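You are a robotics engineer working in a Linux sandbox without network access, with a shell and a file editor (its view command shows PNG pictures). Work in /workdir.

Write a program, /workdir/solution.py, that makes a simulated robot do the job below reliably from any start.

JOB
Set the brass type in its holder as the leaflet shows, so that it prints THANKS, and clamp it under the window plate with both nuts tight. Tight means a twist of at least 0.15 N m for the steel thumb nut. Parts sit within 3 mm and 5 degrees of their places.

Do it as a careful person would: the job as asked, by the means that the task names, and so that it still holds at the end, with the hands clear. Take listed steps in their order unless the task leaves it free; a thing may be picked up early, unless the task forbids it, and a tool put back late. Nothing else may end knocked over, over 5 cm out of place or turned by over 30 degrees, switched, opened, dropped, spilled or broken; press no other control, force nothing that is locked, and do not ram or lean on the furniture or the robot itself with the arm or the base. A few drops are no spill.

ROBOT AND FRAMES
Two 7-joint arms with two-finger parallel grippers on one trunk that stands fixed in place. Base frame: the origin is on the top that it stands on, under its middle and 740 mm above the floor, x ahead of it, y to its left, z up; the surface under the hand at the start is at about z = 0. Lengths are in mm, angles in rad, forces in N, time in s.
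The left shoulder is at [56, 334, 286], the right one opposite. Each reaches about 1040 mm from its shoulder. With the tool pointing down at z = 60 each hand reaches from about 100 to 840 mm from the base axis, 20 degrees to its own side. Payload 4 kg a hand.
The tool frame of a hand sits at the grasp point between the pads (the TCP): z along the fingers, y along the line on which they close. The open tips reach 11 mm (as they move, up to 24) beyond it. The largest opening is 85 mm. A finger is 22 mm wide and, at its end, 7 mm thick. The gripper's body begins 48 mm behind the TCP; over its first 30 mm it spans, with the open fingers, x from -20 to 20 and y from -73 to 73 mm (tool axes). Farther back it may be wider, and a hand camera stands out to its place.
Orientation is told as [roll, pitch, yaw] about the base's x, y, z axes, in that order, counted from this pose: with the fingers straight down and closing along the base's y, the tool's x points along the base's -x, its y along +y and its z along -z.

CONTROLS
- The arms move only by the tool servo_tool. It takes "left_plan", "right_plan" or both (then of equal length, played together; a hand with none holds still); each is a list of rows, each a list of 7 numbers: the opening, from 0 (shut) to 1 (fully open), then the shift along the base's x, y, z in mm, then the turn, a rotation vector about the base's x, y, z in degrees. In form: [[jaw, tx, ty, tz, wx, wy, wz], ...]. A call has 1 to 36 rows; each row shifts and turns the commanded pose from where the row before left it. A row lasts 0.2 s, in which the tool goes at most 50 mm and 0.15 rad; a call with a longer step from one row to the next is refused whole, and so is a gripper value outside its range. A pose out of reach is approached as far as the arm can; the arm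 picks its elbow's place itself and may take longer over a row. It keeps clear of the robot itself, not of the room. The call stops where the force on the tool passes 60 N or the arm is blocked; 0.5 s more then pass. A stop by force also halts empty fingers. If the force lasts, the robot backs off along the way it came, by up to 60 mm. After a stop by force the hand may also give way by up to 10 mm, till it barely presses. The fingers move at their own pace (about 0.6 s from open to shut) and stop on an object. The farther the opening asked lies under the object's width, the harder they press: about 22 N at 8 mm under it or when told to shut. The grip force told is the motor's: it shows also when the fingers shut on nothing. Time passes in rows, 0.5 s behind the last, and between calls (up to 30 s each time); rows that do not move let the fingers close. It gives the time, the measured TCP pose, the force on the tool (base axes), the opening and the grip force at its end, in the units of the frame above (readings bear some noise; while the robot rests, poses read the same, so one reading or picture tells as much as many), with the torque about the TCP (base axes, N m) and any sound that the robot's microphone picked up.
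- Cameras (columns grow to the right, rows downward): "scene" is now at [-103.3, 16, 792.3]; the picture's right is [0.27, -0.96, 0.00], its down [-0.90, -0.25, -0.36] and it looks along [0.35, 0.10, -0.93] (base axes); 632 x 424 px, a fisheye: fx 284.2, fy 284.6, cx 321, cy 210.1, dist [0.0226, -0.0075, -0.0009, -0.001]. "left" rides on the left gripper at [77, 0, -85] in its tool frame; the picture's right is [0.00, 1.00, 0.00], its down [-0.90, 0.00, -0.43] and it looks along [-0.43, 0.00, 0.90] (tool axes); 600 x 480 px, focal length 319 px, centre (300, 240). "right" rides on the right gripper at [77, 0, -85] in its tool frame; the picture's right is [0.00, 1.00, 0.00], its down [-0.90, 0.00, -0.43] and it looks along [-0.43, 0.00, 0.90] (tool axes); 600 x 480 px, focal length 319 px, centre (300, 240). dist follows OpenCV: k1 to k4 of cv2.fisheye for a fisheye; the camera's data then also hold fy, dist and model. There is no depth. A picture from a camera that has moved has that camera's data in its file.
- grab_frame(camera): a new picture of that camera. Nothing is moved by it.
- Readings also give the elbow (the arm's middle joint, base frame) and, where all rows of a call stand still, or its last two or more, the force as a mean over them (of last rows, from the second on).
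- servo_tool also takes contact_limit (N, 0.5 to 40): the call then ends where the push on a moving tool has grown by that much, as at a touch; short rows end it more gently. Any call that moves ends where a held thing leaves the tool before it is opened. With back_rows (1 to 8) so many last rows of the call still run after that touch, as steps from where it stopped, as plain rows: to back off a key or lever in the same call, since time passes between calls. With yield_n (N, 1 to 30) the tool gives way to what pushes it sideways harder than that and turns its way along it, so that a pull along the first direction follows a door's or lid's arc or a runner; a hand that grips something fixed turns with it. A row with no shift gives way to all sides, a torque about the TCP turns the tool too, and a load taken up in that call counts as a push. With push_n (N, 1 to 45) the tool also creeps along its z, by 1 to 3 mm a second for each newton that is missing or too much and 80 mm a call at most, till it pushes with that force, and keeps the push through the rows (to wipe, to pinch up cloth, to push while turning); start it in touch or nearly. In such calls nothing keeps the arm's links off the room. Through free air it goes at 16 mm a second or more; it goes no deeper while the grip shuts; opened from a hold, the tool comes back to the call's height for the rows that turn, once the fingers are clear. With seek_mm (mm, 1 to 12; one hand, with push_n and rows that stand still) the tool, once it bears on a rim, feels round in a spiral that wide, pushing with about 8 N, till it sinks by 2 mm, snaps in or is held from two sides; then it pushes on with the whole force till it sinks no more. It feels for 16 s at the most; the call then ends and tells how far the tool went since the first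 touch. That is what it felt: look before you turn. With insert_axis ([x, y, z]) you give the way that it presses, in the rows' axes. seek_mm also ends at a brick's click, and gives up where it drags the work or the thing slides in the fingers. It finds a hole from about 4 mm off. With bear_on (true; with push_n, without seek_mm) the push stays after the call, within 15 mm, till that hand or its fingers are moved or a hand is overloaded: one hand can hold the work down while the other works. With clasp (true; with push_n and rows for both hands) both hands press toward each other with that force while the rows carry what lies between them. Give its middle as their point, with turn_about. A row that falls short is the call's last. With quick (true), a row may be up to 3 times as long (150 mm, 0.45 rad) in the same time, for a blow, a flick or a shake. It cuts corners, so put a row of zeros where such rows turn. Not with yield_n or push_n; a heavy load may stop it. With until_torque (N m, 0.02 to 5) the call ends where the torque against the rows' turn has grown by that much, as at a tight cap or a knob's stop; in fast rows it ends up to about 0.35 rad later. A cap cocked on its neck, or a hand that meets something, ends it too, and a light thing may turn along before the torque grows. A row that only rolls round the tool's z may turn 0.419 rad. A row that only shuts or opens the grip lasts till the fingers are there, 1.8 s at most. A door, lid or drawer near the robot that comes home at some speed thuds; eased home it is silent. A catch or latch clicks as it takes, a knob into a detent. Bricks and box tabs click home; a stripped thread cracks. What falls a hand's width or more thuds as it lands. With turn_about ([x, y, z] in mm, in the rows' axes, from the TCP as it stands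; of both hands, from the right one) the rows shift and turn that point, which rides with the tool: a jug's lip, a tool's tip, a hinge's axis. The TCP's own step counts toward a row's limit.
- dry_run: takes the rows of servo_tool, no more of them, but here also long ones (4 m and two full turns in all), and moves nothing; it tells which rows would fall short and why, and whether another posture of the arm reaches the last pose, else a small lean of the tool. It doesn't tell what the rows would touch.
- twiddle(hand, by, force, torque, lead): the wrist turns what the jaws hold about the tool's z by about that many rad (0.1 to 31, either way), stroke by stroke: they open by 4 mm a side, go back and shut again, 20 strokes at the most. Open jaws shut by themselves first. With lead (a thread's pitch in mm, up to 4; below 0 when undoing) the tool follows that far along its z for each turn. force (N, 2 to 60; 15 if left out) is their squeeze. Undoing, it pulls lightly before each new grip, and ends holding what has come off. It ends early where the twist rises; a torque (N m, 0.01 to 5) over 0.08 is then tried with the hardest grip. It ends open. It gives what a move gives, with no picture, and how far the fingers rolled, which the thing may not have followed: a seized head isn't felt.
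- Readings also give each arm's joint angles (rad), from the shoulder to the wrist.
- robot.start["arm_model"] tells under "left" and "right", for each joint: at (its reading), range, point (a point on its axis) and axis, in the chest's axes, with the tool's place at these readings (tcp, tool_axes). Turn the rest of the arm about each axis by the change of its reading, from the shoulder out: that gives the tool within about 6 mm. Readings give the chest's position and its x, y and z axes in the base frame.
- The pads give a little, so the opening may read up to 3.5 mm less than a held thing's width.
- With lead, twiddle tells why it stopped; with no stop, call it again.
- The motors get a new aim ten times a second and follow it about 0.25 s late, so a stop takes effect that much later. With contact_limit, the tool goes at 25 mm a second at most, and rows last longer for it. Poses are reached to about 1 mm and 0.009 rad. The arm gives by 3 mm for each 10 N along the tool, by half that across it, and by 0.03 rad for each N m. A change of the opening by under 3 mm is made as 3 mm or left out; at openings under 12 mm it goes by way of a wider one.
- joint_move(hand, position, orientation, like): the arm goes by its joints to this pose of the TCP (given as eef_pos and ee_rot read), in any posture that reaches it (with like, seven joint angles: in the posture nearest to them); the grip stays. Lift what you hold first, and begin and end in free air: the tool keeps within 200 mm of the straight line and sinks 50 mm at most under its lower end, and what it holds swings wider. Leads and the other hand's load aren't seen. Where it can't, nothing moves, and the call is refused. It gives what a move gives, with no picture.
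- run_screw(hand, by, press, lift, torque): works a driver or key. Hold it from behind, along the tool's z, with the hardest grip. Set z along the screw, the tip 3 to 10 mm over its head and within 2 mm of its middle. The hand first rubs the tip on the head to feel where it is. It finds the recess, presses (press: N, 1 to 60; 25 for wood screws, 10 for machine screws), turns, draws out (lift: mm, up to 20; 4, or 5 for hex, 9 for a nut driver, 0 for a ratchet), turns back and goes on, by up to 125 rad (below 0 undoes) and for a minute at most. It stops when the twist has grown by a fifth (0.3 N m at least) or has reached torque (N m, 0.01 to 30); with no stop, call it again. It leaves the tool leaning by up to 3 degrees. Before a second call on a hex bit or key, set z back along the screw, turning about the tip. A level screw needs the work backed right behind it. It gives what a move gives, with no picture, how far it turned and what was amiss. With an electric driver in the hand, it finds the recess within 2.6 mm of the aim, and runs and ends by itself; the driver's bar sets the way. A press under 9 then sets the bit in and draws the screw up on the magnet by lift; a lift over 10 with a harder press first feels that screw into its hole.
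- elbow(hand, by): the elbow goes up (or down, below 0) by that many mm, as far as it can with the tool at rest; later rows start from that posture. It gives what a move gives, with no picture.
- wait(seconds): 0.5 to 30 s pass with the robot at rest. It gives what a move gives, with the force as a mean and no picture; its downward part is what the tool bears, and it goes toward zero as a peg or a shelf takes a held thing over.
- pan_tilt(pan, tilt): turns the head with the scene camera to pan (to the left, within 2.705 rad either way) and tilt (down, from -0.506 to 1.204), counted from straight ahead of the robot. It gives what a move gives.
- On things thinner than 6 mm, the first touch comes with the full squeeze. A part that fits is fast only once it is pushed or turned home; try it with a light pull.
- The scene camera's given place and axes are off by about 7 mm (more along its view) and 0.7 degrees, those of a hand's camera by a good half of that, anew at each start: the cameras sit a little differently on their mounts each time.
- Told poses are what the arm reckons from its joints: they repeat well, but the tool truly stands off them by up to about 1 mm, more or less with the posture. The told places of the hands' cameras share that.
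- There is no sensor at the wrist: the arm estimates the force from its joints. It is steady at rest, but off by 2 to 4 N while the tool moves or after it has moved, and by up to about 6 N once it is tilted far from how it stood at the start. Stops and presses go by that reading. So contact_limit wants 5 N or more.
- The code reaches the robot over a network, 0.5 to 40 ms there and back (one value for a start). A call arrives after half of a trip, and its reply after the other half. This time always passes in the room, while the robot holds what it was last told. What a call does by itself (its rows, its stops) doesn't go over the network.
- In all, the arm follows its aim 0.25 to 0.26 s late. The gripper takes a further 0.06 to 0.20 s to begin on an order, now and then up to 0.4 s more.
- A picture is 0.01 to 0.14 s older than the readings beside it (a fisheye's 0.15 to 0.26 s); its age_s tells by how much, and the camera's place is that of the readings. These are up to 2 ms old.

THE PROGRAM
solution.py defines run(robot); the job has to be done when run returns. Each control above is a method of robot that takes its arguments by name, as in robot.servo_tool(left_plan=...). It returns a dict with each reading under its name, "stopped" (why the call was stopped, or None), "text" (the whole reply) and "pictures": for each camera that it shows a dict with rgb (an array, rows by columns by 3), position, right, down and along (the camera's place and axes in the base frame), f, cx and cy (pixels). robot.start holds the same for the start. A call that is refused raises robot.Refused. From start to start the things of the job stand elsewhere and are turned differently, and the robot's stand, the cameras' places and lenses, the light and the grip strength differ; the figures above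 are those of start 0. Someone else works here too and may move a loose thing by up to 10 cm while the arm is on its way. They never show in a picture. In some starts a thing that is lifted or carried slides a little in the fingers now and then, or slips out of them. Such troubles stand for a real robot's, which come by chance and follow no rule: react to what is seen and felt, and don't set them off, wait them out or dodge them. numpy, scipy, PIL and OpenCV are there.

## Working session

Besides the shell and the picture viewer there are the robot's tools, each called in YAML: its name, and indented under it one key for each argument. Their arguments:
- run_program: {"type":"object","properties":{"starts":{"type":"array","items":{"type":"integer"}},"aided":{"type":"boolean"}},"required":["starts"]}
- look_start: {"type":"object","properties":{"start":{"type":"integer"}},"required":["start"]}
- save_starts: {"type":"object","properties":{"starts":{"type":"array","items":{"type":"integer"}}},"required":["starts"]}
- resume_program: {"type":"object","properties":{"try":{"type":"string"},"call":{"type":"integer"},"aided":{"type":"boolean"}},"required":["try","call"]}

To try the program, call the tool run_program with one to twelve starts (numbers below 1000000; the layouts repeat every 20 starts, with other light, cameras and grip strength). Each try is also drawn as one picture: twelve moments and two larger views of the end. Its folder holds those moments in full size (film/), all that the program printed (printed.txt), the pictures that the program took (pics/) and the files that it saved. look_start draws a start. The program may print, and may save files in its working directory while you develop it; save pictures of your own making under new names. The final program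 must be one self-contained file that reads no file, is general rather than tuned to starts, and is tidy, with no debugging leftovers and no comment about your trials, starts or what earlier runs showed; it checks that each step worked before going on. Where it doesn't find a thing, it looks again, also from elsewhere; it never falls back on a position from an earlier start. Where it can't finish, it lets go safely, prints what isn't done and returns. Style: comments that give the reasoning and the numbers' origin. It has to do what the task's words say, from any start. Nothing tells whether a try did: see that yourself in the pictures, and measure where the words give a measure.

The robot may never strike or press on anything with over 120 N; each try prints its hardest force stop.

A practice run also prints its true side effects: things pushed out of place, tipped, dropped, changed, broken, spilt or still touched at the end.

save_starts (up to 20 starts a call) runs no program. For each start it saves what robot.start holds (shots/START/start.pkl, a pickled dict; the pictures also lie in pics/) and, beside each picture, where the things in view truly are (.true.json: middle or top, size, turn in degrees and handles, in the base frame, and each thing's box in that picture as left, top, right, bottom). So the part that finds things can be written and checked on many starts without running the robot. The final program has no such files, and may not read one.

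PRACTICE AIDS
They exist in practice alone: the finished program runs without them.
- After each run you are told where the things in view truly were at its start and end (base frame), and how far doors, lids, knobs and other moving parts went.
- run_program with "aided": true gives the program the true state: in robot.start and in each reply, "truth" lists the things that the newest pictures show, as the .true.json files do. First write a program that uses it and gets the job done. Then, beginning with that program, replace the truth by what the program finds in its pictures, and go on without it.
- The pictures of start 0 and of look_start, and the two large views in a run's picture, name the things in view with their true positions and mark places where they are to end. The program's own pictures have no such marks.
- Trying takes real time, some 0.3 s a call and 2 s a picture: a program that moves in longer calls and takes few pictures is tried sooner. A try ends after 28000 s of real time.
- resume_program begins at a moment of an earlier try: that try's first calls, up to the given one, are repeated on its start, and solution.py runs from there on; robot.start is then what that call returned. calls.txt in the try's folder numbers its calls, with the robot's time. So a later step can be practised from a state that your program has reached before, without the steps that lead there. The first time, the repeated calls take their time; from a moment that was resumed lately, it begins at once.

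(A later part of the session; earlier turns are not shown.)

```bash
cd /workdir; ls -la . dev runs | head -100; wc -l dev/p*.py; cat dev/p0_head.py dev/p1_parts.py
```

```text
.:
total 44
drwxr-xr-x  8 agent agent  4096 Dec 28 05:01 .
drwxr-xr-x 22 root  root   4096 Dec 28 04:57 ..
drwxr-xr-x  2 agent agent  4096 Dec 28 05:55 dev
drwxr-xr-x  2 agent agent  4096 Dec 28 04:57 pics
drwxr-xr-x 19 agent agent  4096 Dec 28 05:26 runs
drwxr-xr-x 22 agent agent  4096 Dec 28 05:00 shots
-rw-r--r--  1 agent agent 11894 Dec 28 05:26 solution.py
drwxr-xr-x  3 agent agent  4096 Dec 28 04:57 start0
drwxr-xr-x  2 agent agent  4096 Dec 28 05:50 w

dev:
total 160
drwxr-xr-x 2 agent agent  4096 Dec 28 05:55 .
drwxr-xr-x 8 agent agent  4096 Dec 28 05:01 ..
-rw-r--r-- 1 agent agent  1955 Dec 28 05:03 base.py
-rw-r--r-- 1 agent agent  4899 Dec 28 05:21 collect.py
-rw-r--r-- 1 agent agent   329 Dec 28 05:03 crop.py
-rw-r--r-- 1 agent agent  3379 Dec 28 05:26 exp1.py
-rw-r--r-- 1 agent agent  2719 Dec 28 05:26 exp_base.py
-rw-r--r-- 1 agent agent  4277 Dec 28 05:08 geo.py
-rw-r--r-- 1 agent agent   717 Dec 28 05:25 lay.py
-rw-r--r-- 1 agent agent  1766 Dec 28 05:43 lib.py
-rw-r--r-- 1 agent agent   564 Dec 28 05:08 m1.py
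-rw-r--r-- 1 agent agent  1114 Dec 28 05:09 m2.py
-rw-r--r-- 1 agent agent  2368 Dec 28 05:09 m3.py
-rw-r--r-- 1 agent agent   923 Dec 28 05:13 m4.py
-rw-r--r-- 1 agent agent  1969 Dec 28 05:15 m5.py
-rw-r--r-- 1 agent agent  1087 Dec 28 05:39 m6.py
-rw-r--r-- 1 agent agent  1683 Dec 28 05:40 m7.py
-rw-r--r-- 1 agent agent  1877 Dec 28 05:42 m8.py
-rw-r--r-- 1 agent agent   845 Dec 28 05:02 mont.py
-rw-r--r-- 1 agent agent  3726 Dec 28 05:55 p0_head.py
-rw-r--r-- 1 agent agent  7942 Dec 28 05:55 p1_parts.py
-rw-r--r-- 1 agent agent  2239 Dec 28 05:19 p2_kin.py
-rw-r--r-- 1 agent agent  8092 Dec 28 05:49 p3_fit.py
-rw-r--r-- 1 agent agent  6324 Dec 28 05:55 p4_find.py
-rw-r--r-- 1 agent agent  6613 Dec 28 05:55 p5_recognise.py
-rw-r--r-- 1 agent agent 12048 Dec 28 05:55 p6_hand.py
-rw-r--r-- 1 agent agent   897 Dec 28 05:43 t1.py
-rw-r--r-- 1 agent agent  1714 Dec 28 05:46 t2.py
-rw-r--r-- 1 agent agent  1492 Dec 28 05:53 t3.py
-rw-r--r-- 1 agent agent  1966 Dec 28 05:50 t4.py
-rw-r--r-- 1 agent agent  1500 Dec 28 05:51 t5.py
-rw-r--r-- 1 agent agent  1019 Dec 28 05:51 t6.py

runs:
total 76
drwxr-xr-x 19 agent agent 4096 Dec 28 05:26 .
drwxr-xr-x  8 agent agent 4096 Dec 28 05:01 ..
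drwxr-xr-x  4 agent agent 4096 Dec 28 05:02 002_start0
drwxr-xr-x  4 agent agent 4096 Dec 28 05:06 003_start0
drwxr-xr-x  4 agent agent 4096 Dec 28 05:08 004_start0
drwxr-xr-x  4 agent agent 4096 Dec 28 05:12 005_start15
drwxr-xr-x  4 agent agent 4096 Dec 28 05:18 006_start18
drwxr-xr-x  4 agent agent 4096 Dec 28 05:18 006_start8
drwxr-xr-x  4 agent agent 4096 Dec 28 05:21 007_start18
drwxr-xr-x  4 agent agent 4096 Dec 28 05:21 007_start8
drwxr-xr-x  4 agent agent 4096 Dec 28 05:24 008_start0
drwxr-xr-x  4 agent agent 4096 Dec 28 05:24 008_start11
drwxr-xr-x  4 agent agent 4096 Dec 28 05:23 008_start13
drwxr-xr-x  4 agent agent 4096 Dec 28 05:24 008_start14
drwxr-xr-x  4 agent agent 4096 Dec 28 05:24 008_start16
drwxr-xr-x  4 agent agent 4096 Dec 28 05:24 008_start19
drwxr-xr-x  4 agent agent 4096 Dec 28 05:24 008_start3
drwxr-xr-x  4 agent agent 4096 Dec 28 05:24 008_start6
drwxr-xr-x  4 agent agent 4096 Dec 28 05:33 009_start0
  122 dev/p0_head.py
  154 dev/p1_parts.py
   40 dev/p2_kin.py
  152 dev/p3_fit.py
  114 dev/p4_find.py
  121 dev/p5_recognise.py
  229 dev/p6_hand.py
  932 total
"""Sets the brass type for THANKS in its holder and clamps it under the window plate.

Lengths are in mm, angles in degrees unless a name says otherwise, and poses are 4 x 4 matrices in the base frame.
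"""
import collections
import functools
import itertools

import cv2
import numpy as np
from scipy.spatial.transform import Rotation


class Trouble(Exception):
    """A step has not worked out; the job goes on from a fresh look. stray is a part whose place is now in doubt."""

    def __init__(self, what, stray=None):
        super().__init__(what)
        self.stray = stray


# ---------------------------------------------------------------- geometry

DOWN = np.diag([-1.0, 1.0, -1.0, 1.0])  # the tool's axes at zero roll, pitch and yaw


def shift(x=0.0, y=0.0, z=0.0):
    pose = np.eye(4)
    pose[:3, 3] = x, y, z
    return pose


def turn(x=0.0, y=0.0, z=0.0):
    """The pose that turns by this rotation vector."""
    pose = np.eye(4)
    pose[:3, :3] = cv2.Rodrigues(np.radians(np.array([x, y, z], float)))[0]
    return pose


def pose_of(position, axes):
    """The pose with these x, y and z axes, which may have been rounded."""
    left, _, right = np.linalg.svd(np.transpose(axes))
    pose = shift(*position)
    pose[:3, :3] = left @ right
    return pose


def inverse(pose):
    result = np.eye(4)
    result[:3, :3] = pose[:3, :3].T
    result[:3, 3] = -pose[:3, :3].T @ pose[:3, 3]
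    return result


def carry(pose, points):
    return np.asarray(points, float) @ pose[:3, :3].T + pose[:3, 3]


def rotation_vector(matrix):
    return np.degrees(Rotation.from_matrix(matrix[:3, :3]).as_rotvec())


def offset(origin, pose):
    """Shift and turn from one pose to another, in the first one's axes."""
    relative = inverse(origin) @ pose
    return np.r_[relative[:3, 3], rotation_vector(relative)]


def moved(pose, step):
    """The opposite of offset."""
    return pose @ shift(*step[:3]) @ turn(*step[3:])


def unit(vectors):
    return vectors / np.maximum(np.linalg.norm(vectors, axis=-1, keepdims=True), 1e-9)


def tilt(pose):
    """The angle between a pose's z and straight up."""
    return np.degrees(np.arccos(np.clip(pose[2, 2], -1, 1)))


def heading(pose):
    """The turn about the vertical that is left once the pose is stood upright the shortest way."""
    return np.degrees(np.arctan2(pose[1, 0] - pose[0, 1], pose[0, 0] + pose[1, 1]))


def gap(first, second):
    """The distance between two poses, seen from above."""
    return np.linalg.norm(first[:2, 3] - second[:2, 3])


def box(x, y, z):
    """A box as its lowest and its highest corner; a single number is a size about zero."""
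    return np.sort([np.array([-.5, .5]) * span if np.isscalar(span) else span for span in (x, y, z)], axis=1).T


def corners(extent):
    return np.array(list(itertools.product(*extent.T)))


def skin(extent, spacing):
    """Points all over the faces of a box."""
    axes = [np.linspace(low, high, int(np.ceil((high - low) / spacing)) + 1) for low, high in extent.T]
    grid = np.stack(np.meshgrid(*axes), -1).reshape(-1, 3)
    return grid[np.isclose(grid[:, None], extent).any((1, 2))]


def box_distance(extent, points):
    """How far points lie outside a box; below zero inside it."""
    beyond = np.maximum(extent[0] - points, points - extent[1])
    return np.linalg.norm(np.maximum(beyond, 0), axis=-1) + np.minimum(beyond.max(-1), 0)


def box_hides(extent, eye, points):
    """Which of the lines from the eye to these points pass through a box."""
    rays = points - eye
    reach = (extent[:, None] - eye) / np.where(abs(rays) < 1e-9, 1e-9, rays)
    enter, leave = reach.min(0).max(1), reach.max(0).min(1)
    return (enter < leave) & (enter < 1) & (leave > 0)




# ---------------------------------------------------------------- the parts
# Their sizes were measured by fitting edges in close pictures from several sides. Each part has its own axes,
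# with z up. A type's and a nut's origin is its middle; that of the others is the middle of the top face.

WORD = "THANKS"
BOARD_TOP = 8.0  # above the table
HOLDER_HEIGHT = 17.0
POCKET_LENGTH, POCKET_WIDTH, POCKET_DEPTH = 127.7, 31.2, 7.0
STUD_X, STUD_HEIGHT = 101.0, 15.0
PLATE_WIDTH, PLATE_THICKNESS = 52.0, 5.0
PLATE_REST = 23.0  # its top, while it lies on the two blocks of the board
TYPE_HEIGHT, BODY_WIDTH, FOOT_WIDTH, FOOT_HEIGHT = 22.0, 22.0, 30.0, 7.0  # the glyph stands 1 mm higher
NUT_WIDTH, NUT_HEIGHT = 22.0, 10.0
PITCH = 1.0  # of the M6 thread
LEAFLET_LEAN = 28.0  # back from the vertical

# Each type's thickness along x, and its mirrored glyph: the outline, then any hole. Y and L are spares.
HALF_S = np.array([(-6.7, 5.5), (-4.2, 3.3), (-2.6, 4.7), (0.0, 5.2), (2.6, 4.7), (3.9, 3.4), (2.4, 2.0), (-2.5, 1.4),
                   (-5.7, 0.1), (-7.2, -2.4), (-7.1, -4.7), (-5.8, -6.7), (-3.0, -8.2), (0.0, -8.5), (3.0, -8.1),
                   (5.2, -7.0)])
TYPES = {
    "T": (19.8, [(-8.3, 8.5), (-8.3, 5.2), (-1.6, 5.2), (-1.6, -8.5), (1.6, -8.5), (1.6, 5.2), (8.3, 5.2), (8.3, 8.5)]),
    "H": (21.0, [(-8.9, 8.5), (-8.9, -8.5), (-5.5, -8.5), (-5.5, -1.6), (5.5, -1.6), (5.5, -8.5), (8.9, -8.5),
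                 (8.9, 8.5), (5.5, 8.5), (5.5, 1.6), (-5.5, 1.6), (-5.5, 8.5)]),
    "A": (23.2, [(-10.0, -8.5), (-6.4, -8.5), (-4.8, -5.4), (4.8, -5.4), (6.4, -8.5), (10.0, -8.5), (2.3, 8.5),
                 (-2.3, 8.5)], [(-3.4, -2.1), (0.0, 5.4), (3.4, -2.1)]),
    "N": (21.7, [(-9.3, -8.5), (-5.3, -8.5), (5.9, 4.1), (5.9, -8.5), (9.3, -8.5), (9.3, 8.5), (5.3, 8.5), (-5.9, -4.1),
                 (-5.9, 8.5), (-9.3, 8.5)]),
    "K": (20.4, [(8.6, -8.5), (8.6, 8.5), (5.3, 8.5), (5.3, 0.6), (-3.8, 8.5), (-8.7, 8.5), (-0.4, 1.2), (-8.6, -8.5),
                 (-4.2, -8.5), (2.1, -0.9), (5.3, -3.7), (5.3, -8.5)]),
    "S": (17.6, np.r_[HALF_S, -HALF_S]),
    "Y": (21.6, [(-9.3, 8.5), (-1.7, -1.4), (-1.7, -8.5), (1.7, -8.5), (1.7, -1.4), (9.3, 8.5), (5.0, 8.5), (0.0, 1.9),
                 (-5.0, 8.5)]),
    "L": (16.6, [(6.7, 8.5), (3.4, 8.5), (3.4, -5.2), (-6.7, -5.2), (-6.7, -8.5), (6.7, -8.5)]),
}


class Shape:
    """Boxes that a part fills, rounded off by a radius, and the points of its edges (see line)."""

    def __init__(self, solids, edges=(), radius=0.0):
        self.solids, self.radius = solids, radius
        self.corners = np.concatenate([corners(solid) for solid in solids])
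        self.edges = np.reshape(list(itertools.chain(*edges)), (-1, 3, 3))


class Thing:
    """A shape at a pose. A type is named by its letter, or "type" while its glyph has not been read."""

    def __init__(self, name, pose, shape=None):
        self.name, self.pose, self.shape = name, pose, shape or SHAPES[name]

    @property
    def position(self):
        return self.pose[:3, 3]

    def corners(self):
        return carry(self.pose, self.shape.corners)

    def distance(self, points):
        local = carry(inverse(self.pose), points)
        return np.min([box_distance(solid, local) for solid in self.shape.solids], axis=0) - self.shape.radius

    def touches(self, points, margin):
        """Whether any point comes within the margin. A box round the whole thing rules most of them out first."""
        ends, room = self.corners(), margin + self.shape.radius
        for axis in (2, 0, 1):
            points = points[(points[:, axis] < ends[:, axis].max() + room)
                            & (points[:, axis] > ends[:, axis].min() - room)]
        return len(points) > 0 and self.distance(points).min() < margin

    def hides(self, eye, points):
        """Which points it hides from an eye. Its boxes shrink a hair, so that their own edges show."""
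        back = inverse(self.pose)
        eye, points = carry(back, eye), carry(back, points)
        growth = np.array([[-1], [1]]) * (self.shape.radius - 0.1)
        return np.any([box_hides(solid + growth, eye, points) for solid in self.shape.solids], axis=0)


def line(start, end, spacing, facing=(0, 0, 0)):
    """Points along an edge, each with its direction and the side from which it shows (zero for any side)."""
    along = np.subtract(end, start)
    count = max(1, round(np.linalg.norm(along) / spacing))
    return [[start + along * (index + 0.5) / count, unit(along), facing] for index in range(count)]


def loop(outline, spacing, side=0):
    """A closed edge. A level, anticlockwise one may show from outside (side 1) or from inside (-1) alone."""
    return [point for start, end in zip(outline, np.roll(outline, -1, axis=0))
            for point in line(start, end, spacing, side * np.cross(end - start, (0, 0, 1)))]


def prism(outline, depth, spacing):
    ridges = [point for start in outline for point in line(start, start + depth, spacing)]
    return loop(outline, spacing) + loop(outline + depth, spacing) + ridges


def level(points, z):
    return np.c_[points, np.full(len(points), z)]


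def rectangle(length, width):
    return level([(-1, -1), (1, -1), (1, 1), (-1, 1)], 0) * (length / 2, width / 2, 0)


def circle(x, z, radius, count, facing=(0, 0, 0), outward=0):
    angles = np.arange(count) * 2 * np.pi / count
    return [[(x, 0, z) + radius * spoke, np.cross((0, 0, 1), spoke), facing + outward * spoke]
            for spoke in level(np.c_[np.cos(angles), np.sin(angles)], 0)]


def framed(outer, inner, height):
    """The four boxes round an opening."""
    (length, width), (inner_length, inner_width) = np.divide(outer, 2), np.divide(inner, 2)
    return [solid for side in (-1, 1) for solid in (box((side * inner_length, side * length), 2 * width, (-height, 0)),
                                                    box(2 * length, (side * inner_width, side * width), (-height, 0)))]


def type_shape(thickness, *glyph):
    """A body on a wider foot. The black glyph's outline is its lower edge on the near side, else its upper one."""
    top, shoulder = TYPE_HEIGHT / 2, FOOT_HEIGHT - TYPE_HEIGHT / 2
    half = [(FOOT_WIDTH / 2, -top), (FOOT_WIDTH / 2, shoulder), (BODY_WIDTH / 2, shoulder), (BODY_WIDTH / 2, top)]
    profile = np.array([(-thickness / 2, side * y, z) for side in (1, -1) for y, z in half[::side]])
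    edges = [prism(profile, (thickness, 0, 0), 3)]
    edges += [loop(level(outline, z), 2.5, side) for outline in glyph for z, side in ((top, 1), (top + 1, -1))]
    return Shape([box(thickness, BODY_WIDTH, TYPE_HEIGHT), box(thickness, FOOT_WIDTH, (-top, shoulder))], edges)


def holder_shape():
    outer, pocket = (236, 46), (POCKET_LENGTH, POCKET_WIDTH)
    solids = framed(outer, pocket, HOLDER_HEIGHT) + [box(*pocket, (-HOLDER_HEIGHT, -POCKET_DEPTH))]
    solids += [box((x - 3, x + 3), 6, (0, STUD_HEIGHT)) for x in (-STUD_X, STUD_X)]
    return Shape(solids, [loop(rectangle(*outer), 5), prism(rectangle(*pocket), (0, 0, -POCKET_DEPTH), 5)])


def plate_shape():
    outer, window = (232, PLATE_WIDTH), (129, 24)
    edges = [prism(rectangle(*size), (0, 0, -PLATE_THICKNESS), 5) for size in (outer, window)]
    return Shape(framed(outer, window, PLATE_THICKNESS), edges + [circle(x, 0, 3.3, 8) for x in (-STUD_X, STUD_X)])


def nut_shape():
    """The upper face's rim and hole, and the near half of the lower rim."""
    top = NUT_HEIGHT / 2
    edges = [circle(0, top, 10.9, 28, facing=(0, 0, 1)), circle(0, top, 3.1, 12, facing=(0, 0, 1)),
             circle(0, -top, 10.9, 20, outward=1)]
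    return Shape([box(20, 9, NUT_HEIGHT), box(9, 20, NUT_HEIGHT), box(15.5, 15.5, NUT_HEIGHT)], edges)


SHAPES = {letter: type_shape(*sizes) for letter, sizes in TYPES.items()}
SHAPES.update(type=type_shape(20.5), holder=holder_shape(), plate=plate_shape(), nut=nut_shape(),
              board=Shape([box(700, 300, (-BOARD_TOP, 0))], [loop(rectangle(700, 300), 15)]))
```

```bash
cd /workdir; cat dev/p2_kin.py dev/p3_fit.py
```

```text
class Arm:
    """An arm's kinematics, from the model in robot.start."""

    def __init__(self, model, chest):
        self.zero = np.array(model["at"])
        self.limits = np.array(model["range"])
        self.points = carry(chest, model["point"])
        self.axes = unit(np.array(model["axis"]) @ chest[:3, :3].T)
        self.tool = chest @ pose_of(model["tcp"], model["tool_axes"])

    def forward(self, angles):
        """The tool's pose, and a point and an axis of each joint."""
        pose, points, axes = np.eye(4), [], []
        for point, axis, angle in zip(self.points, self.axes, np.degrees(angles - self.zero)):
            points.append(carry(pose, point))
            axes.append(pose[:3, :3] @ axis)
            pose = pose @ shift(*point) @ turn(*axis * angle) @ shift(*-point)
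        return pose @ self.tool, np.array(points), np.array(axes)

    def posture(self, pose):
        """Joint angles that reach a pose with the elbow straight up (third joint at zero), or None."""
        angles = np.radians([0.0, 20, 0, 110, 0, 50, 0])  # bent, with the tool down: its joints sum to 180
        for joint, column in ((0, 3), (6, 1)):  # first swing the arm towards the pose, then roll the tool
            tool, points, axes = self.forward(angles)
            have, want = (p[:2, column] - points[0, :2] * (column == 3) for p in (tool, pose))
            angles[joint] = np.sign(axes[joint, 2]) * np.arctan2(have[0] * want[1] - have[1] * want[0], have @ want)
        free = [0, 1, 3, 4, 5, 6]
        for _ in range(40):
            tool, points, axes = self.forward(angles)
            error = np.r_[(pose - tool)[:3, 3] / 300, np.radians(rotation_vector(pose @ inverse(tool)))]
            if np.linalg.norm(error) < 1e-3:
                angles = (angles + np.pi) % (2 * np.pi) - np.pi
                spare = np.minimum(angles - self.limits[:, 0], self.limits[:, 1] - angles)
                return angles if spare.min() > 0.06 else None
            jacobian = np.c_[np.cross(axes, tool[:3, 3] - points) / 300, axes][free].T
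            step = np.linalg.solve(jacobian.T @ jacobian + 1e-3 * np.eye(6), jacobian.T @ error)
            angles[free] += step / max(1, abs(step).max() / 0.5)
        return None




# ---------------------------------------------------------------- pictures and fitting

def finger_reach(opening):
    """How far the tips stand beyond the TCP: the fingers swing on 57 mm links (fitted to touches on the board)."""
    return np.sqrt(57.0 ** 2 - (opening / 2 - 4.9) ** 2) - 32.3


def finger_boxes(opening):
    """Pad, backing and linkage of both fingers, in the tool's axes, as outlined in the hand camera's picture."""
    half, tip = opening / 2, finger_reach(opening)
    return [solid for side in (-1, 1) for solid in (
        box(22, (side * half, side * (half + 7.5)), (tip - 37.5, tip)),
        box(16, (side * half, side * (half + 13.5)), (tip - 45, tip - 6)),
        box(40, (side * (half - 1), side * min(half + 50, 73)), (-100, tip - 39)))]


class Camera:
    """What has been learned about a hand's camera."""

    def __init__(self):
        self.mount = np.eye(4)  # from where it is said to be to where it is
        self.felt = np.zeros(2, np.float32)  # the tint of the board's felt, which takes out the colour cast


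class View:
    """A picture from a hand's camera."""

    def __init__(self, picture, camera, tool, opening):
        self.camera = camera
        self.image = picture["rgb"].astype(np.float32)
        self.told = pose_of(picture["position"], [picture["right"], picture["down"], picture["along"]])
        self.focal = picture["f"]
        self.centre = np.array([picture["cx"], picture["cy"]]) - 0.5  # pixels are counted from their middles here
        self.free = np.zeros(self.image.shape[:2], np.uint8)
        self.free[4:440, 4:-4] = 1  # the palm covers the rows below
        for solid in finger_boxes(opening):
            pixels = self.project(carry(tool, corners(solid + [[-0.5], [0.5]])))
            cv2.fillConvexPoly(self.free, cv2.convexHull(pixels.round().astype(np.int32)), 0)

    @property
    def pose(self):
        return self.told @ self.camera.mount

    @property
    def eye(self):
        return self.pose[:3, 3]

    def project(self, points):
        local = carry(inverse(self.pose), points)
        return self.centre + self.focal * local[..., :2] / np.maximum(local[..., 2:], 1.0)

    def shows(self, pixels):
        """Which pixels lie in the picture and clear of the hand."""
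        columns, rows = np.moveaxis(np.clip(pixels.round(), 0, np.array(self.free.shape[::-1]) - 1).astype(int), -1, 0)
        return self.free[rows, columns] > 0

    def tint(self):
        """Log of red and of blue over green, less the felt's: shade and exposure drop out of it."""
        logs = np.log(cv2.GaussianBlur(self.image, (0, 0), 0.7) + 4)
        return logs[..., ::2] - logs[..., 1:2] - self.camera.felt

    def brass(self):
        """Brass lacks blue (tint -1 or less; the table's is -0.16) but not red. Its glints are a pale yellow."""
        red, blue = np.moveaxis(self.tint(), -1, 0)
        glint = (self.image[..., :2].min(-1) > 225) & (blue < -0.25)
        return (blue < -0.65) & (red > 0) | glint


def sample(image, pixels, method=cv2.INTER_LINEAR):
    return cv2.remap(image, pixels.astype(np.float32), None, method, borderMode=cv2.BORDER_REPLICATE)


def sight(thing, view, others=()):
    """The edge points that a view shows: where they are on the thing and in the picture, and their normals there."""
    points, tangents, facings = np.moveaxis(thing.shape.edges, 1, 0)
    eye, world = view.eye, carry(thing.pose, points)
    pixels = view.project(world)
    seen = view.shows(pixels) & (np.sum((carry(inverse(thing.pose), eye) - points) * facings, axis=1) >= 0)
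    for body in (thing, *others):
        seen[seen] = ~body.hides(eye, world[seen])
    points, pixels = points[seen], pixels[seen]
    along = unit(view.project(carry(thing.pose, points + 0.1 * tangents[seen])) - pixels)
    return points, pixels, along[:, ::-1] * (1, -1)


def distinct(pixels, normals):
    """Which edge points have no other edge running within 2.5 pixels of them; such pairs blur into one."""
    apart = pixels[:, None] - pixels
    across = abs(np.sum(apart * normals[:, None], axis=-1))
    near = np.sum(apart ** 2, axis=-1) < 7 ** 2
    return ~(near & (across > 0.8) & (across < 2.5) & (abs(normals @ normals.T) > 0.97)).any(1)


def find_edges(view, pixels, normals, reach):
    """The strongest colour step along each normal, the nearer the better: its distance in pixels and its height."""
    steps = np.arange(-reach - 1, reach + 1.01, 0.5)
    lines = pixels[:, None] + steps[:, None] * normals[:, None]
    aside = (normals[:, ::-1] * (1, -1))[:, None]
    profile = sum(sample(view.image, lines + shift_by * aside, cv2.INTER_CUBIC) for shift_by in (-1.3, 0, 1.3)) / 3
    slope, steps = np.linalg.norm(profile[:, 2:] - profile[:, :-2], axis=-1), steps[1:-1]
    before, here, after = slope[:, :-2], slope[:, 1:-1], slope[:, 2:]
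    peaks = np.where((here >= before) & (here > after), here, 0)
    best = np.arange(len(pixels)), np.argmax(np.sqrt(peaks) * np.exp(-0.5 * (steps[1:-1] / reach) ** 2), axis=1)
    vertex = 0.25 * (before - after)[best] / np.minimum((before - 2 * here + after)[best], -1e-6)
    return steps[1:-1][best[1]] + vertex, peaks[best]


def fit(things, views, spread, reaches=(6, 4, 3, 2, 2), others=(), calibrate=False):
    """Moves things till their edges lie on those in the views; with calibrate, also the camera on its mount.

    spread tells how far they may be off, along and about their own axes; reaches, how many pixels are searched in
    each round. Returns for each thing the share of its edge points in view that were met within a pixel.
    """
    camera = views[0].camera
    priors = [thing.pose for thing in things] + [camera.mount]
    mount_spread = np.array([5, 5, 8, 0.6, 0.6, 0.6]) * (1 if calibrate else 1e-5)  # a good half of 7 mm and 0.7 deg
    stiffness = np.r_[np.tile(spread, len(things)), mount_spread] ** -2.0
    for reach in reaches:
        rows, misses, owners = [np.zeros((0, len(stiffness)))], [[]], [[]]
        for (index, thing), view in itertools.product(enumerate(things), views):
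            points, pixels, normals = sight(thing, view, [body for body in others if body is not thing])
            keep = distinct(pixels, normals)
            if not keep.any():
                continue
            points, pixels, normals = points[keep], pixels[keep], normals[keep]
            miss, height = find_edges(view, pixels, normals, reach)
            relative = inverse(view.pose) @ thing.pose
            local = carry(relative, points)
            slope = np.c_[normals, -np.sum(normals * local[:, :2], axis=1) / local[:, 2]] * view.focal / local[:, 2:]
            pull = slope @ relative[:3, :3]
            row = np.zeros((len(points), len(stiffness)))
            row[:, 6 * index:6 * index + 6] = np.c_[pull, np.radians(np.cross(points, pull))]
            row[:, -6:] = -np.c_[slope, np.radians(np.cross(local, slope))]
            rows.append(row)
            misses.append(np.where(height > 3, miss, 1e3))  # a lower step is just grain
            owners.append(np.full(len(points), index))
        rows, misses, owners = np.concatenate(rows), np.concatenate(misses), np.concatenate(owners)
        poses = [thing.pose for thing in things] + [camera.mount]
        drift, step = np.concatenate(list(map(offset, priors, poses))), np.zeros(len(stiffness))
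        for width in (0.6, 0.4, 0.25, 0.25):  # ever less heed is paid to the points that stay off
            weights = (reach / 2) ** -2 / (1 + ((misses - rows @ step) / (width * reach)) ** 2)
            step = np.linalg.solve(rows.T @ (rows * weights[:, None]) + np.diag(stiffness),
                                   rows.T @ (weights * misses) - stiffness * drift)
        for thing, change in zip(things, step.reshape(-1, 6)):
            thing.pose = moved(thing.pose, change)
        if calibrate:
            camera.mount = moved(camera.mount, step[-6:])
    met = abs(misses - rows @ step) < 1
    return [np.sum(met & (owners == index)) / max(20, np.sum(owners == index)) for index in range(len(things))]
```

```bash
cd /workdir; cat dev/p4_find.py dev/p5_recognise.py
```

```text
# ---------------------------------------------------------------- finding things

CELL = 2.0
GRID = np.mgrid[-60:620:CELL, -520:520:CELL].transpose(1, 2, 0)  # the part of the table that the hands can work on
TEAL, STEEL = (-0.62, -0.08), (0.10, -0.03)  # the tints of the plate and the holder (see View.tint)


def likeness(tint, wanted, tolerance):
    return np.exp(-np.sum((cv2.blur(tint, (3, 3)) - np.float32(wanted)) ** 2, axis=-1) / tolerance ** 2)


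def blur(image, sigma):
    return cv2.GaussianBlur(image.astype(np.float32), (0, 0), sigma)


class Survey:
    """Views from high up, laid over one another on the table's grid. They tell roughly where things are."""

    def __init__(self, views, blockers):
        self.views, self.seen = views, []
        points = self.points(15).reshape(-1, 3)
        for view in views:
            seen = view.shows(view.project(points))
            for body in blockers:
                seen[seen] = ~body.hides(view.eye, points[seen])
            self.seen.append(seen.reshape(GRID.shape[:2]))

    @staticmethod
    def points(z):
        return np.dstack([GRID, np.full(GRID.shape[:2], z)])

    def flatten(self, view, image, z):
        return sample(image, view.project(self.points(z)))

    def mean(self, maps):
        return sum(one * seen for one, seen in zip(maps, self.seen)) / np.maximum(np.sum(self.seen, axis=0), 1)

    def balance(self):
        """Learns each camera's tint of the felt, which is the bluer of the two large areas, felt and table."""
        for camera in {view.camera for view in self.views}:
            tints = np.concatenate([self.flatten(view, view.tint(), 0)[seen]
                                    for view, seen in zip(self.views, self.seen) if view.camera is camera])
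            warmth = tints[:, 0] - tints[:, 1]
            camera.felt += np.median(tints[warmth < np.percentile(warmth, (15, 80)).mean()], axis=0)

    def rectangle(self, name, tint, tolerance, z):
        """The thing at the pose where its outline best parts its tint inside from other tints outside."""
        match = self.mean([self.flatten(view, likeness(view.tint(), tint, tolerance), z) for view in self.views])
        match = cv2.resize(match.astype(np.float32), None, fx=0.5, fy=0.5, interpolation=cv2.INTER_AREA)
        outline = box(*np.ptp(Thing(name, np.eye(4)).corners()[:, :2], axis=0), 1e3)
        span = int(outline[1, 0] / CELL / 2) + 25
        around = level(np.mgrid[-span:span + 1, -span:span + 1].reshape(2, -1).T * 2 * CELL, 0)
        best = -1.0, None
        for angle in np.arange(0, 180, 2.0):
            depth = box_distance(outline, carry(turn(z=-angle), around)).reshape(2 * span + 1, -1)
            inside, outside = (depth < 0) & (depth > -16), (depth >= 0) & (depth < 16)
            score = cv2.filter2D(match, -1, inside / inside.sum() - outside / outside.sum(),
                                 borderType=cv2.BORDER_CONSTANT)
            row, column = np.unravel_index(score.argmax(), score.shape)
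            if score.max() > best[0]:
                best = score.max(), shift(*GRID[2 * row, 2 * column] + CELL / 2, z) @ turn(z=angle)
        return Thing(name, best[1])

    def leaflet(self, board):
        """The leaflet's stand as a slab: of all slopes behind the board, the one on which the views agree best."""
        printed = level(np.mgrid[20:130:3.0, -200:200:3.0].reshape(2, -1).T, 0)
        prints = [blur(view.image[..., 1], 1) - blur(view.image[..., 1], 5) for view in self.views]

        def agreement(pose):
            pixels = [view.project(carry(pose, printed))[None] for view in self.views]
            values = np.array([sample(image, at) * view.shows(at) for view, image, at in zip(self.views, prints, pixels)])
            return np.sum(values.sum(0) ** 2) / max(np.sum(values ** 2), 1)

        edge = shift(board.corners()[:, 0].max(), board.position[1])
        slopes = [edge @ shift(x) @ turn(z=angle) @ turn(y=LEAFLET_LEAN - 90)
                  for x in np.arange(0, 100, 2.0) for angle in range(-6, 7, 2)]
        return Thing("leaflet", max(slopes, key=agreement), Shape([box((-300, 310), 1400, (-300, 0))]))

    def peaks(self, score, floor, z, known):
        """The places where a score peaks, best first, away from the things that are known."""
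        points, found = self.points(z), []
        score = np.where(np.any(self.seen, axis=0), score, 0)
        for thing in known:
            score[thing.distance(points) < 8] = 0
        while score.max() > floor and len(found) < 12:
            found.append(points[np.unravel_index(score.argmax(), score.shape)])
            score[np.linalg.norm(points - found[-1], axis=-1) < 24] = 0
        return found

    def brass_spots(self, known):
        brass = self.mean([self.flatten(view, view.brass.astype(np.float32), 18) for view in self.views])
        return self.peaks(blur(brass, 5 / CELL), 0.45, 18, known)

    def steel_spots(self, board, known):
        """Patches of a nut's size that differ from the felt or the table round them; steel may look dark or white."""
        points = self.points(0)
        beyond = box_distance(board.shape.solids[0] * (1, 1, 1e3), carry(inverse(board.pose), points))
        bare = np.min([thing.distance(self.points(13)) for thing in known], axis=0) > 8
        contrasts = []
        for view, seen in zip(self.views, self.seen):
            flat = self.flatten(view, np.dstack([np.log(view.image[..., 1] + 4) / 0.5, view.tint() / 0.2]), 13)
            contrast = np.ones(beyond.shape)
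            for side in (-1, 1):  # within 4 mm of the board's edge, either may show
                ground = (side * beyond > 4) & seen & bare
                usual = blur(flat * ground[..., None], 12) / (blur(ground, 12)[..., None] + 1e-6)
                contrast = np.where(side * beyond > -4, np.minimum(contrast, np.linalg.norm(flat - usual, axis=-1)),
                                    contrast)
            contrasts.append(contrast)
        contrast = blur(self.mean(contrasts) * bare, 4 / CELL)
        ring = [np.roll(contrast, (spoke[:2] / CELL).round().astype(int), (0, 1)) for spoke, _, _ in circle(0, 0, 22, 12)]
        trust = np.minimum(np.sum(self.seen, axis=0) / 2, 1)
        return self.peaks((contrast - np.percentile(ring, 85, axis=0)) * trust, 0.25, 13, known)


def attitudes(tilts, spins):
    """Turns that tip a part by each of these angles, to all sides in steps of about 20 degrees."""
    return [turn(z=side) @ turn(y=angle) @ turn(z=spin) for angle in tilts for spin in spins
            for side in np.linspace(0, 360, int(1 + 18 * np.sin(np.radians(angle))), endpoint=False)]


def grain(view):
    """The direction of the edges in a picture, as a doubled angle so that the sign of the contrast drops out."""
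    right, down = (cv2.Sobel(blur(view.image, 0.8), -1, *order, scale=1 / 8) for order in ((1, 0), (0, 1)))
    field = np.dstack([np.sum(right ** 2 - down ** 2, -1), np.sum(2 * right * down, -1)])
    return blur(field / (np.sum(right ** 2 + down ** 2, -1)[..., None] + 6.0 ** 2), 1.0)


def suggest(name, spot, turns, views, count):
    """The things near a spot whose edges best match the views, when each view may shift them by up to 26 pixels."""
    windows = [np.lib.stride_tricks.sliding_window_view(np.pad(grain(view), ((26, 26), (26, 26), (0, 0))), (53, 53),
                                                        (0, 1))[..., ::2, ::2] for view in views]
    shifts = np.mgrid[-26:27:2, -26:27:2][::-1].reshape(2, -1).T
    nearness = np.exp(-np.sum(shifts ** 2, axis=1) / 60 ** 2)
    ranked = []
    for attitude in turns:
        thing, score, planes, levels = Thing(name, shift(*spot) @ attitude), 0, [0.3 * np.eye(3)], [0.3 * spot]
        for view, window in zip(views, windows):
            _, pixels, normals = sight(thing, view)
            columns, rows = pixels.round().astype(int).T
            doubled = np.c_[normals[:, 0] ** 2 - normals[:, 1] ** 2, 2 * normals.prod(1)].astype(np.float32)
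            match = np.tensordot(doubled, window[rows, columns]).ravel() * nearness / (len(pixels) + 10)
            ray = view.pose[:3, :3] @ unit(np.r_[view.project(spot) + shifts[match.argmax()] - view.centre, view.focal])
            planes.append(4 * (np.eye(3) - np.outer(ray, ray)))
            levels.append(planes[-1] @ view.eye)
            score += match.max()
        thing.pose[:3, 3] = np.linalg.lstsq(np.concatenate(planes), np.concatenate(levels), rcond=None)[0]
        ranked.append((score, thing))
    return [thing for _, thing in sorted(ranked, key=lambda entry: -entry[0])[:count]]


def stencil(letter):
    """A type's top face in cells of 0.5 mm, rows along y: 0 on the glyph and 1 round it."""
    thickness, *glyph = TYPES[letter]
    size = np.array([round(thickness) - 2, BODY_WIDTH - 2])
    fine = np.ones((10 * size[::-1]).astype(int), np.float32)
    cv2.fillPoly(fine, [(10 * (outline + size / 2) - 0.5).round().astype(np.int32) for outline in glyph], 0)
    return blur(cv2.resize(fine, None, fx=0.2, fy=0.2, interpolation=cv2.INTER_AREA), 1)


STENCILS = {letter: stencil(letter) for letter in TYPES}


def read_glyph(thing, views):
    """The letter on a type, turned and shifted to suit its glyph, and how well that correlates (0 if out of sight)."""
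    face = np.dstack([*np.mgrid[-13.25:13.5:0.5, -13.25:13.5:0.5][::-1], np.full((54, 54), TYPE_HEIGHT / 2 + 0.5)])
    patch = np.zeros((54, 54), np.float32)
    for view in views:
        pixels = view.project(carry(thing.pose, face))
        facing = unit(view.eye - thing.position) @ thing.pose[:3, 2]
        if facing > 0.35 and view.shows(pixels[9:-9, 9:-9]).mean() > 0.9:
            red = sample(view.image[..., 0], pixels)
            patch += facing ** 2 * np.minimum(red / (np.percentile(red[9:-9, 9:-9], 75) + 1), 1.1)
    best = thing, 0.0
    for letter, quarter in itertools.product(TYPES, range(4)):
        match = cv2.matchTemplate(np.rot90(patch, quarter).copy(), STENCILS[letter], cv2.TM_CCOEFF_NORMED)
        if match.max() > best[1]:
            y, x = (np.unravel_index(match.argmax(), match.shape) - (np.array(match.shape) - 1) / 2) / 2
            best = Thing(letter, thing.pose @ turn(z=90 * quarter) @ shift(x, y)), match.max()
    return best


def cover(thing, views):
    """How well a type's outline, less its top face, and the brass near it cover each other in the views."""
    both = either = 0
    for view in views:
        def drawn(*solids):
            mask = np.zeros_like(view.free)
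            for solid in solids:
                pixels = view.project(carry(thing.pose, corners(solid)))
                cv2.fillConvexPoly(mask, cv2.convexHull((16 * pixels).astype(np.int32)), 1, shift=4)
            return mask * view.free > 0

        outline = drawn(*thing.shape.solids)
        counted = drawn(box(34, 40, 34)) & ~(drawn(box(19, 19, (11, 12))) & ~view.brass)
        both += np.sum(outline & view.brass & counted)
        either += np.sum((outline | view.brass) & counted)
    return both / max(either, 1)


def hollowness(nut, views):
    """How much darker a nut's hole is than its face, in the views that look onto that face."""
    ring = [(0, 0, NUT_HEIGHT / 2)] + [point for point, _, _ in circle(0, NUT_HEIGHT / 2, 7, 12)]
    shades = [sample(view.image[..., 1], view.project(carry(nut.pose, ring))[None])[0] + 5 for view in views
              if unit(view.eye - nut.position) @ nut.pose[:3, 2] > 0.25]
    return max([1 - shade[0] / np.percentile(shade[1:], 25) for shade in shades], default=0)


UPRIGHT = (3, 3, 3, 0.2, 0.2, 12)  # how far a suggestion may be off, if it stands level
ANYHOW = (3, 3, 3, 12, 12, 12)


def recognise(name, spot, views, others):
    """The type or nut at a spot, or None. Most stand upright, so that is tried first and wins a close call.

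    Edges met and a second sign (brass covered, or a dark hole) count 1 each at best. A true pose makes about 1.7.
    """
    spins, steepest = ((0,), 90) if name == "nut" else (range(0, 180, 15), 180)
    best, best_score = None, 1.25
    for tilts, spread, count, bonus in (((0,), UPRIGHT, 3, 0.1), (range(15, steepest + 1, 15), ANYHOW, 24, 0)):
        for thing in suggest(name, spot, attitudes(tilts, spins), views, count):
            fit([thing], views, spread, (8, 6, 4, 3), others)
            if bonus == 0 and tilt(thing.pose) < 10:  # too little for leaning on anything
                continue
            if name == "type":
                letter, match = read_glyph(thing, views)
                thing = letter if match > 0.75 else thing
            score = bonus + fit([thing], views, spread, (4, 3, 2, 2), others)[0]
            score += min(1.5 * hollowness(thing, views), 0.85) if name == "nut" else cover(thing, views)
            if score > best_score:
                best, best_score = thing, score
        if best and best.name in TYPES and best_score > 1.6:
            break
    return best
```

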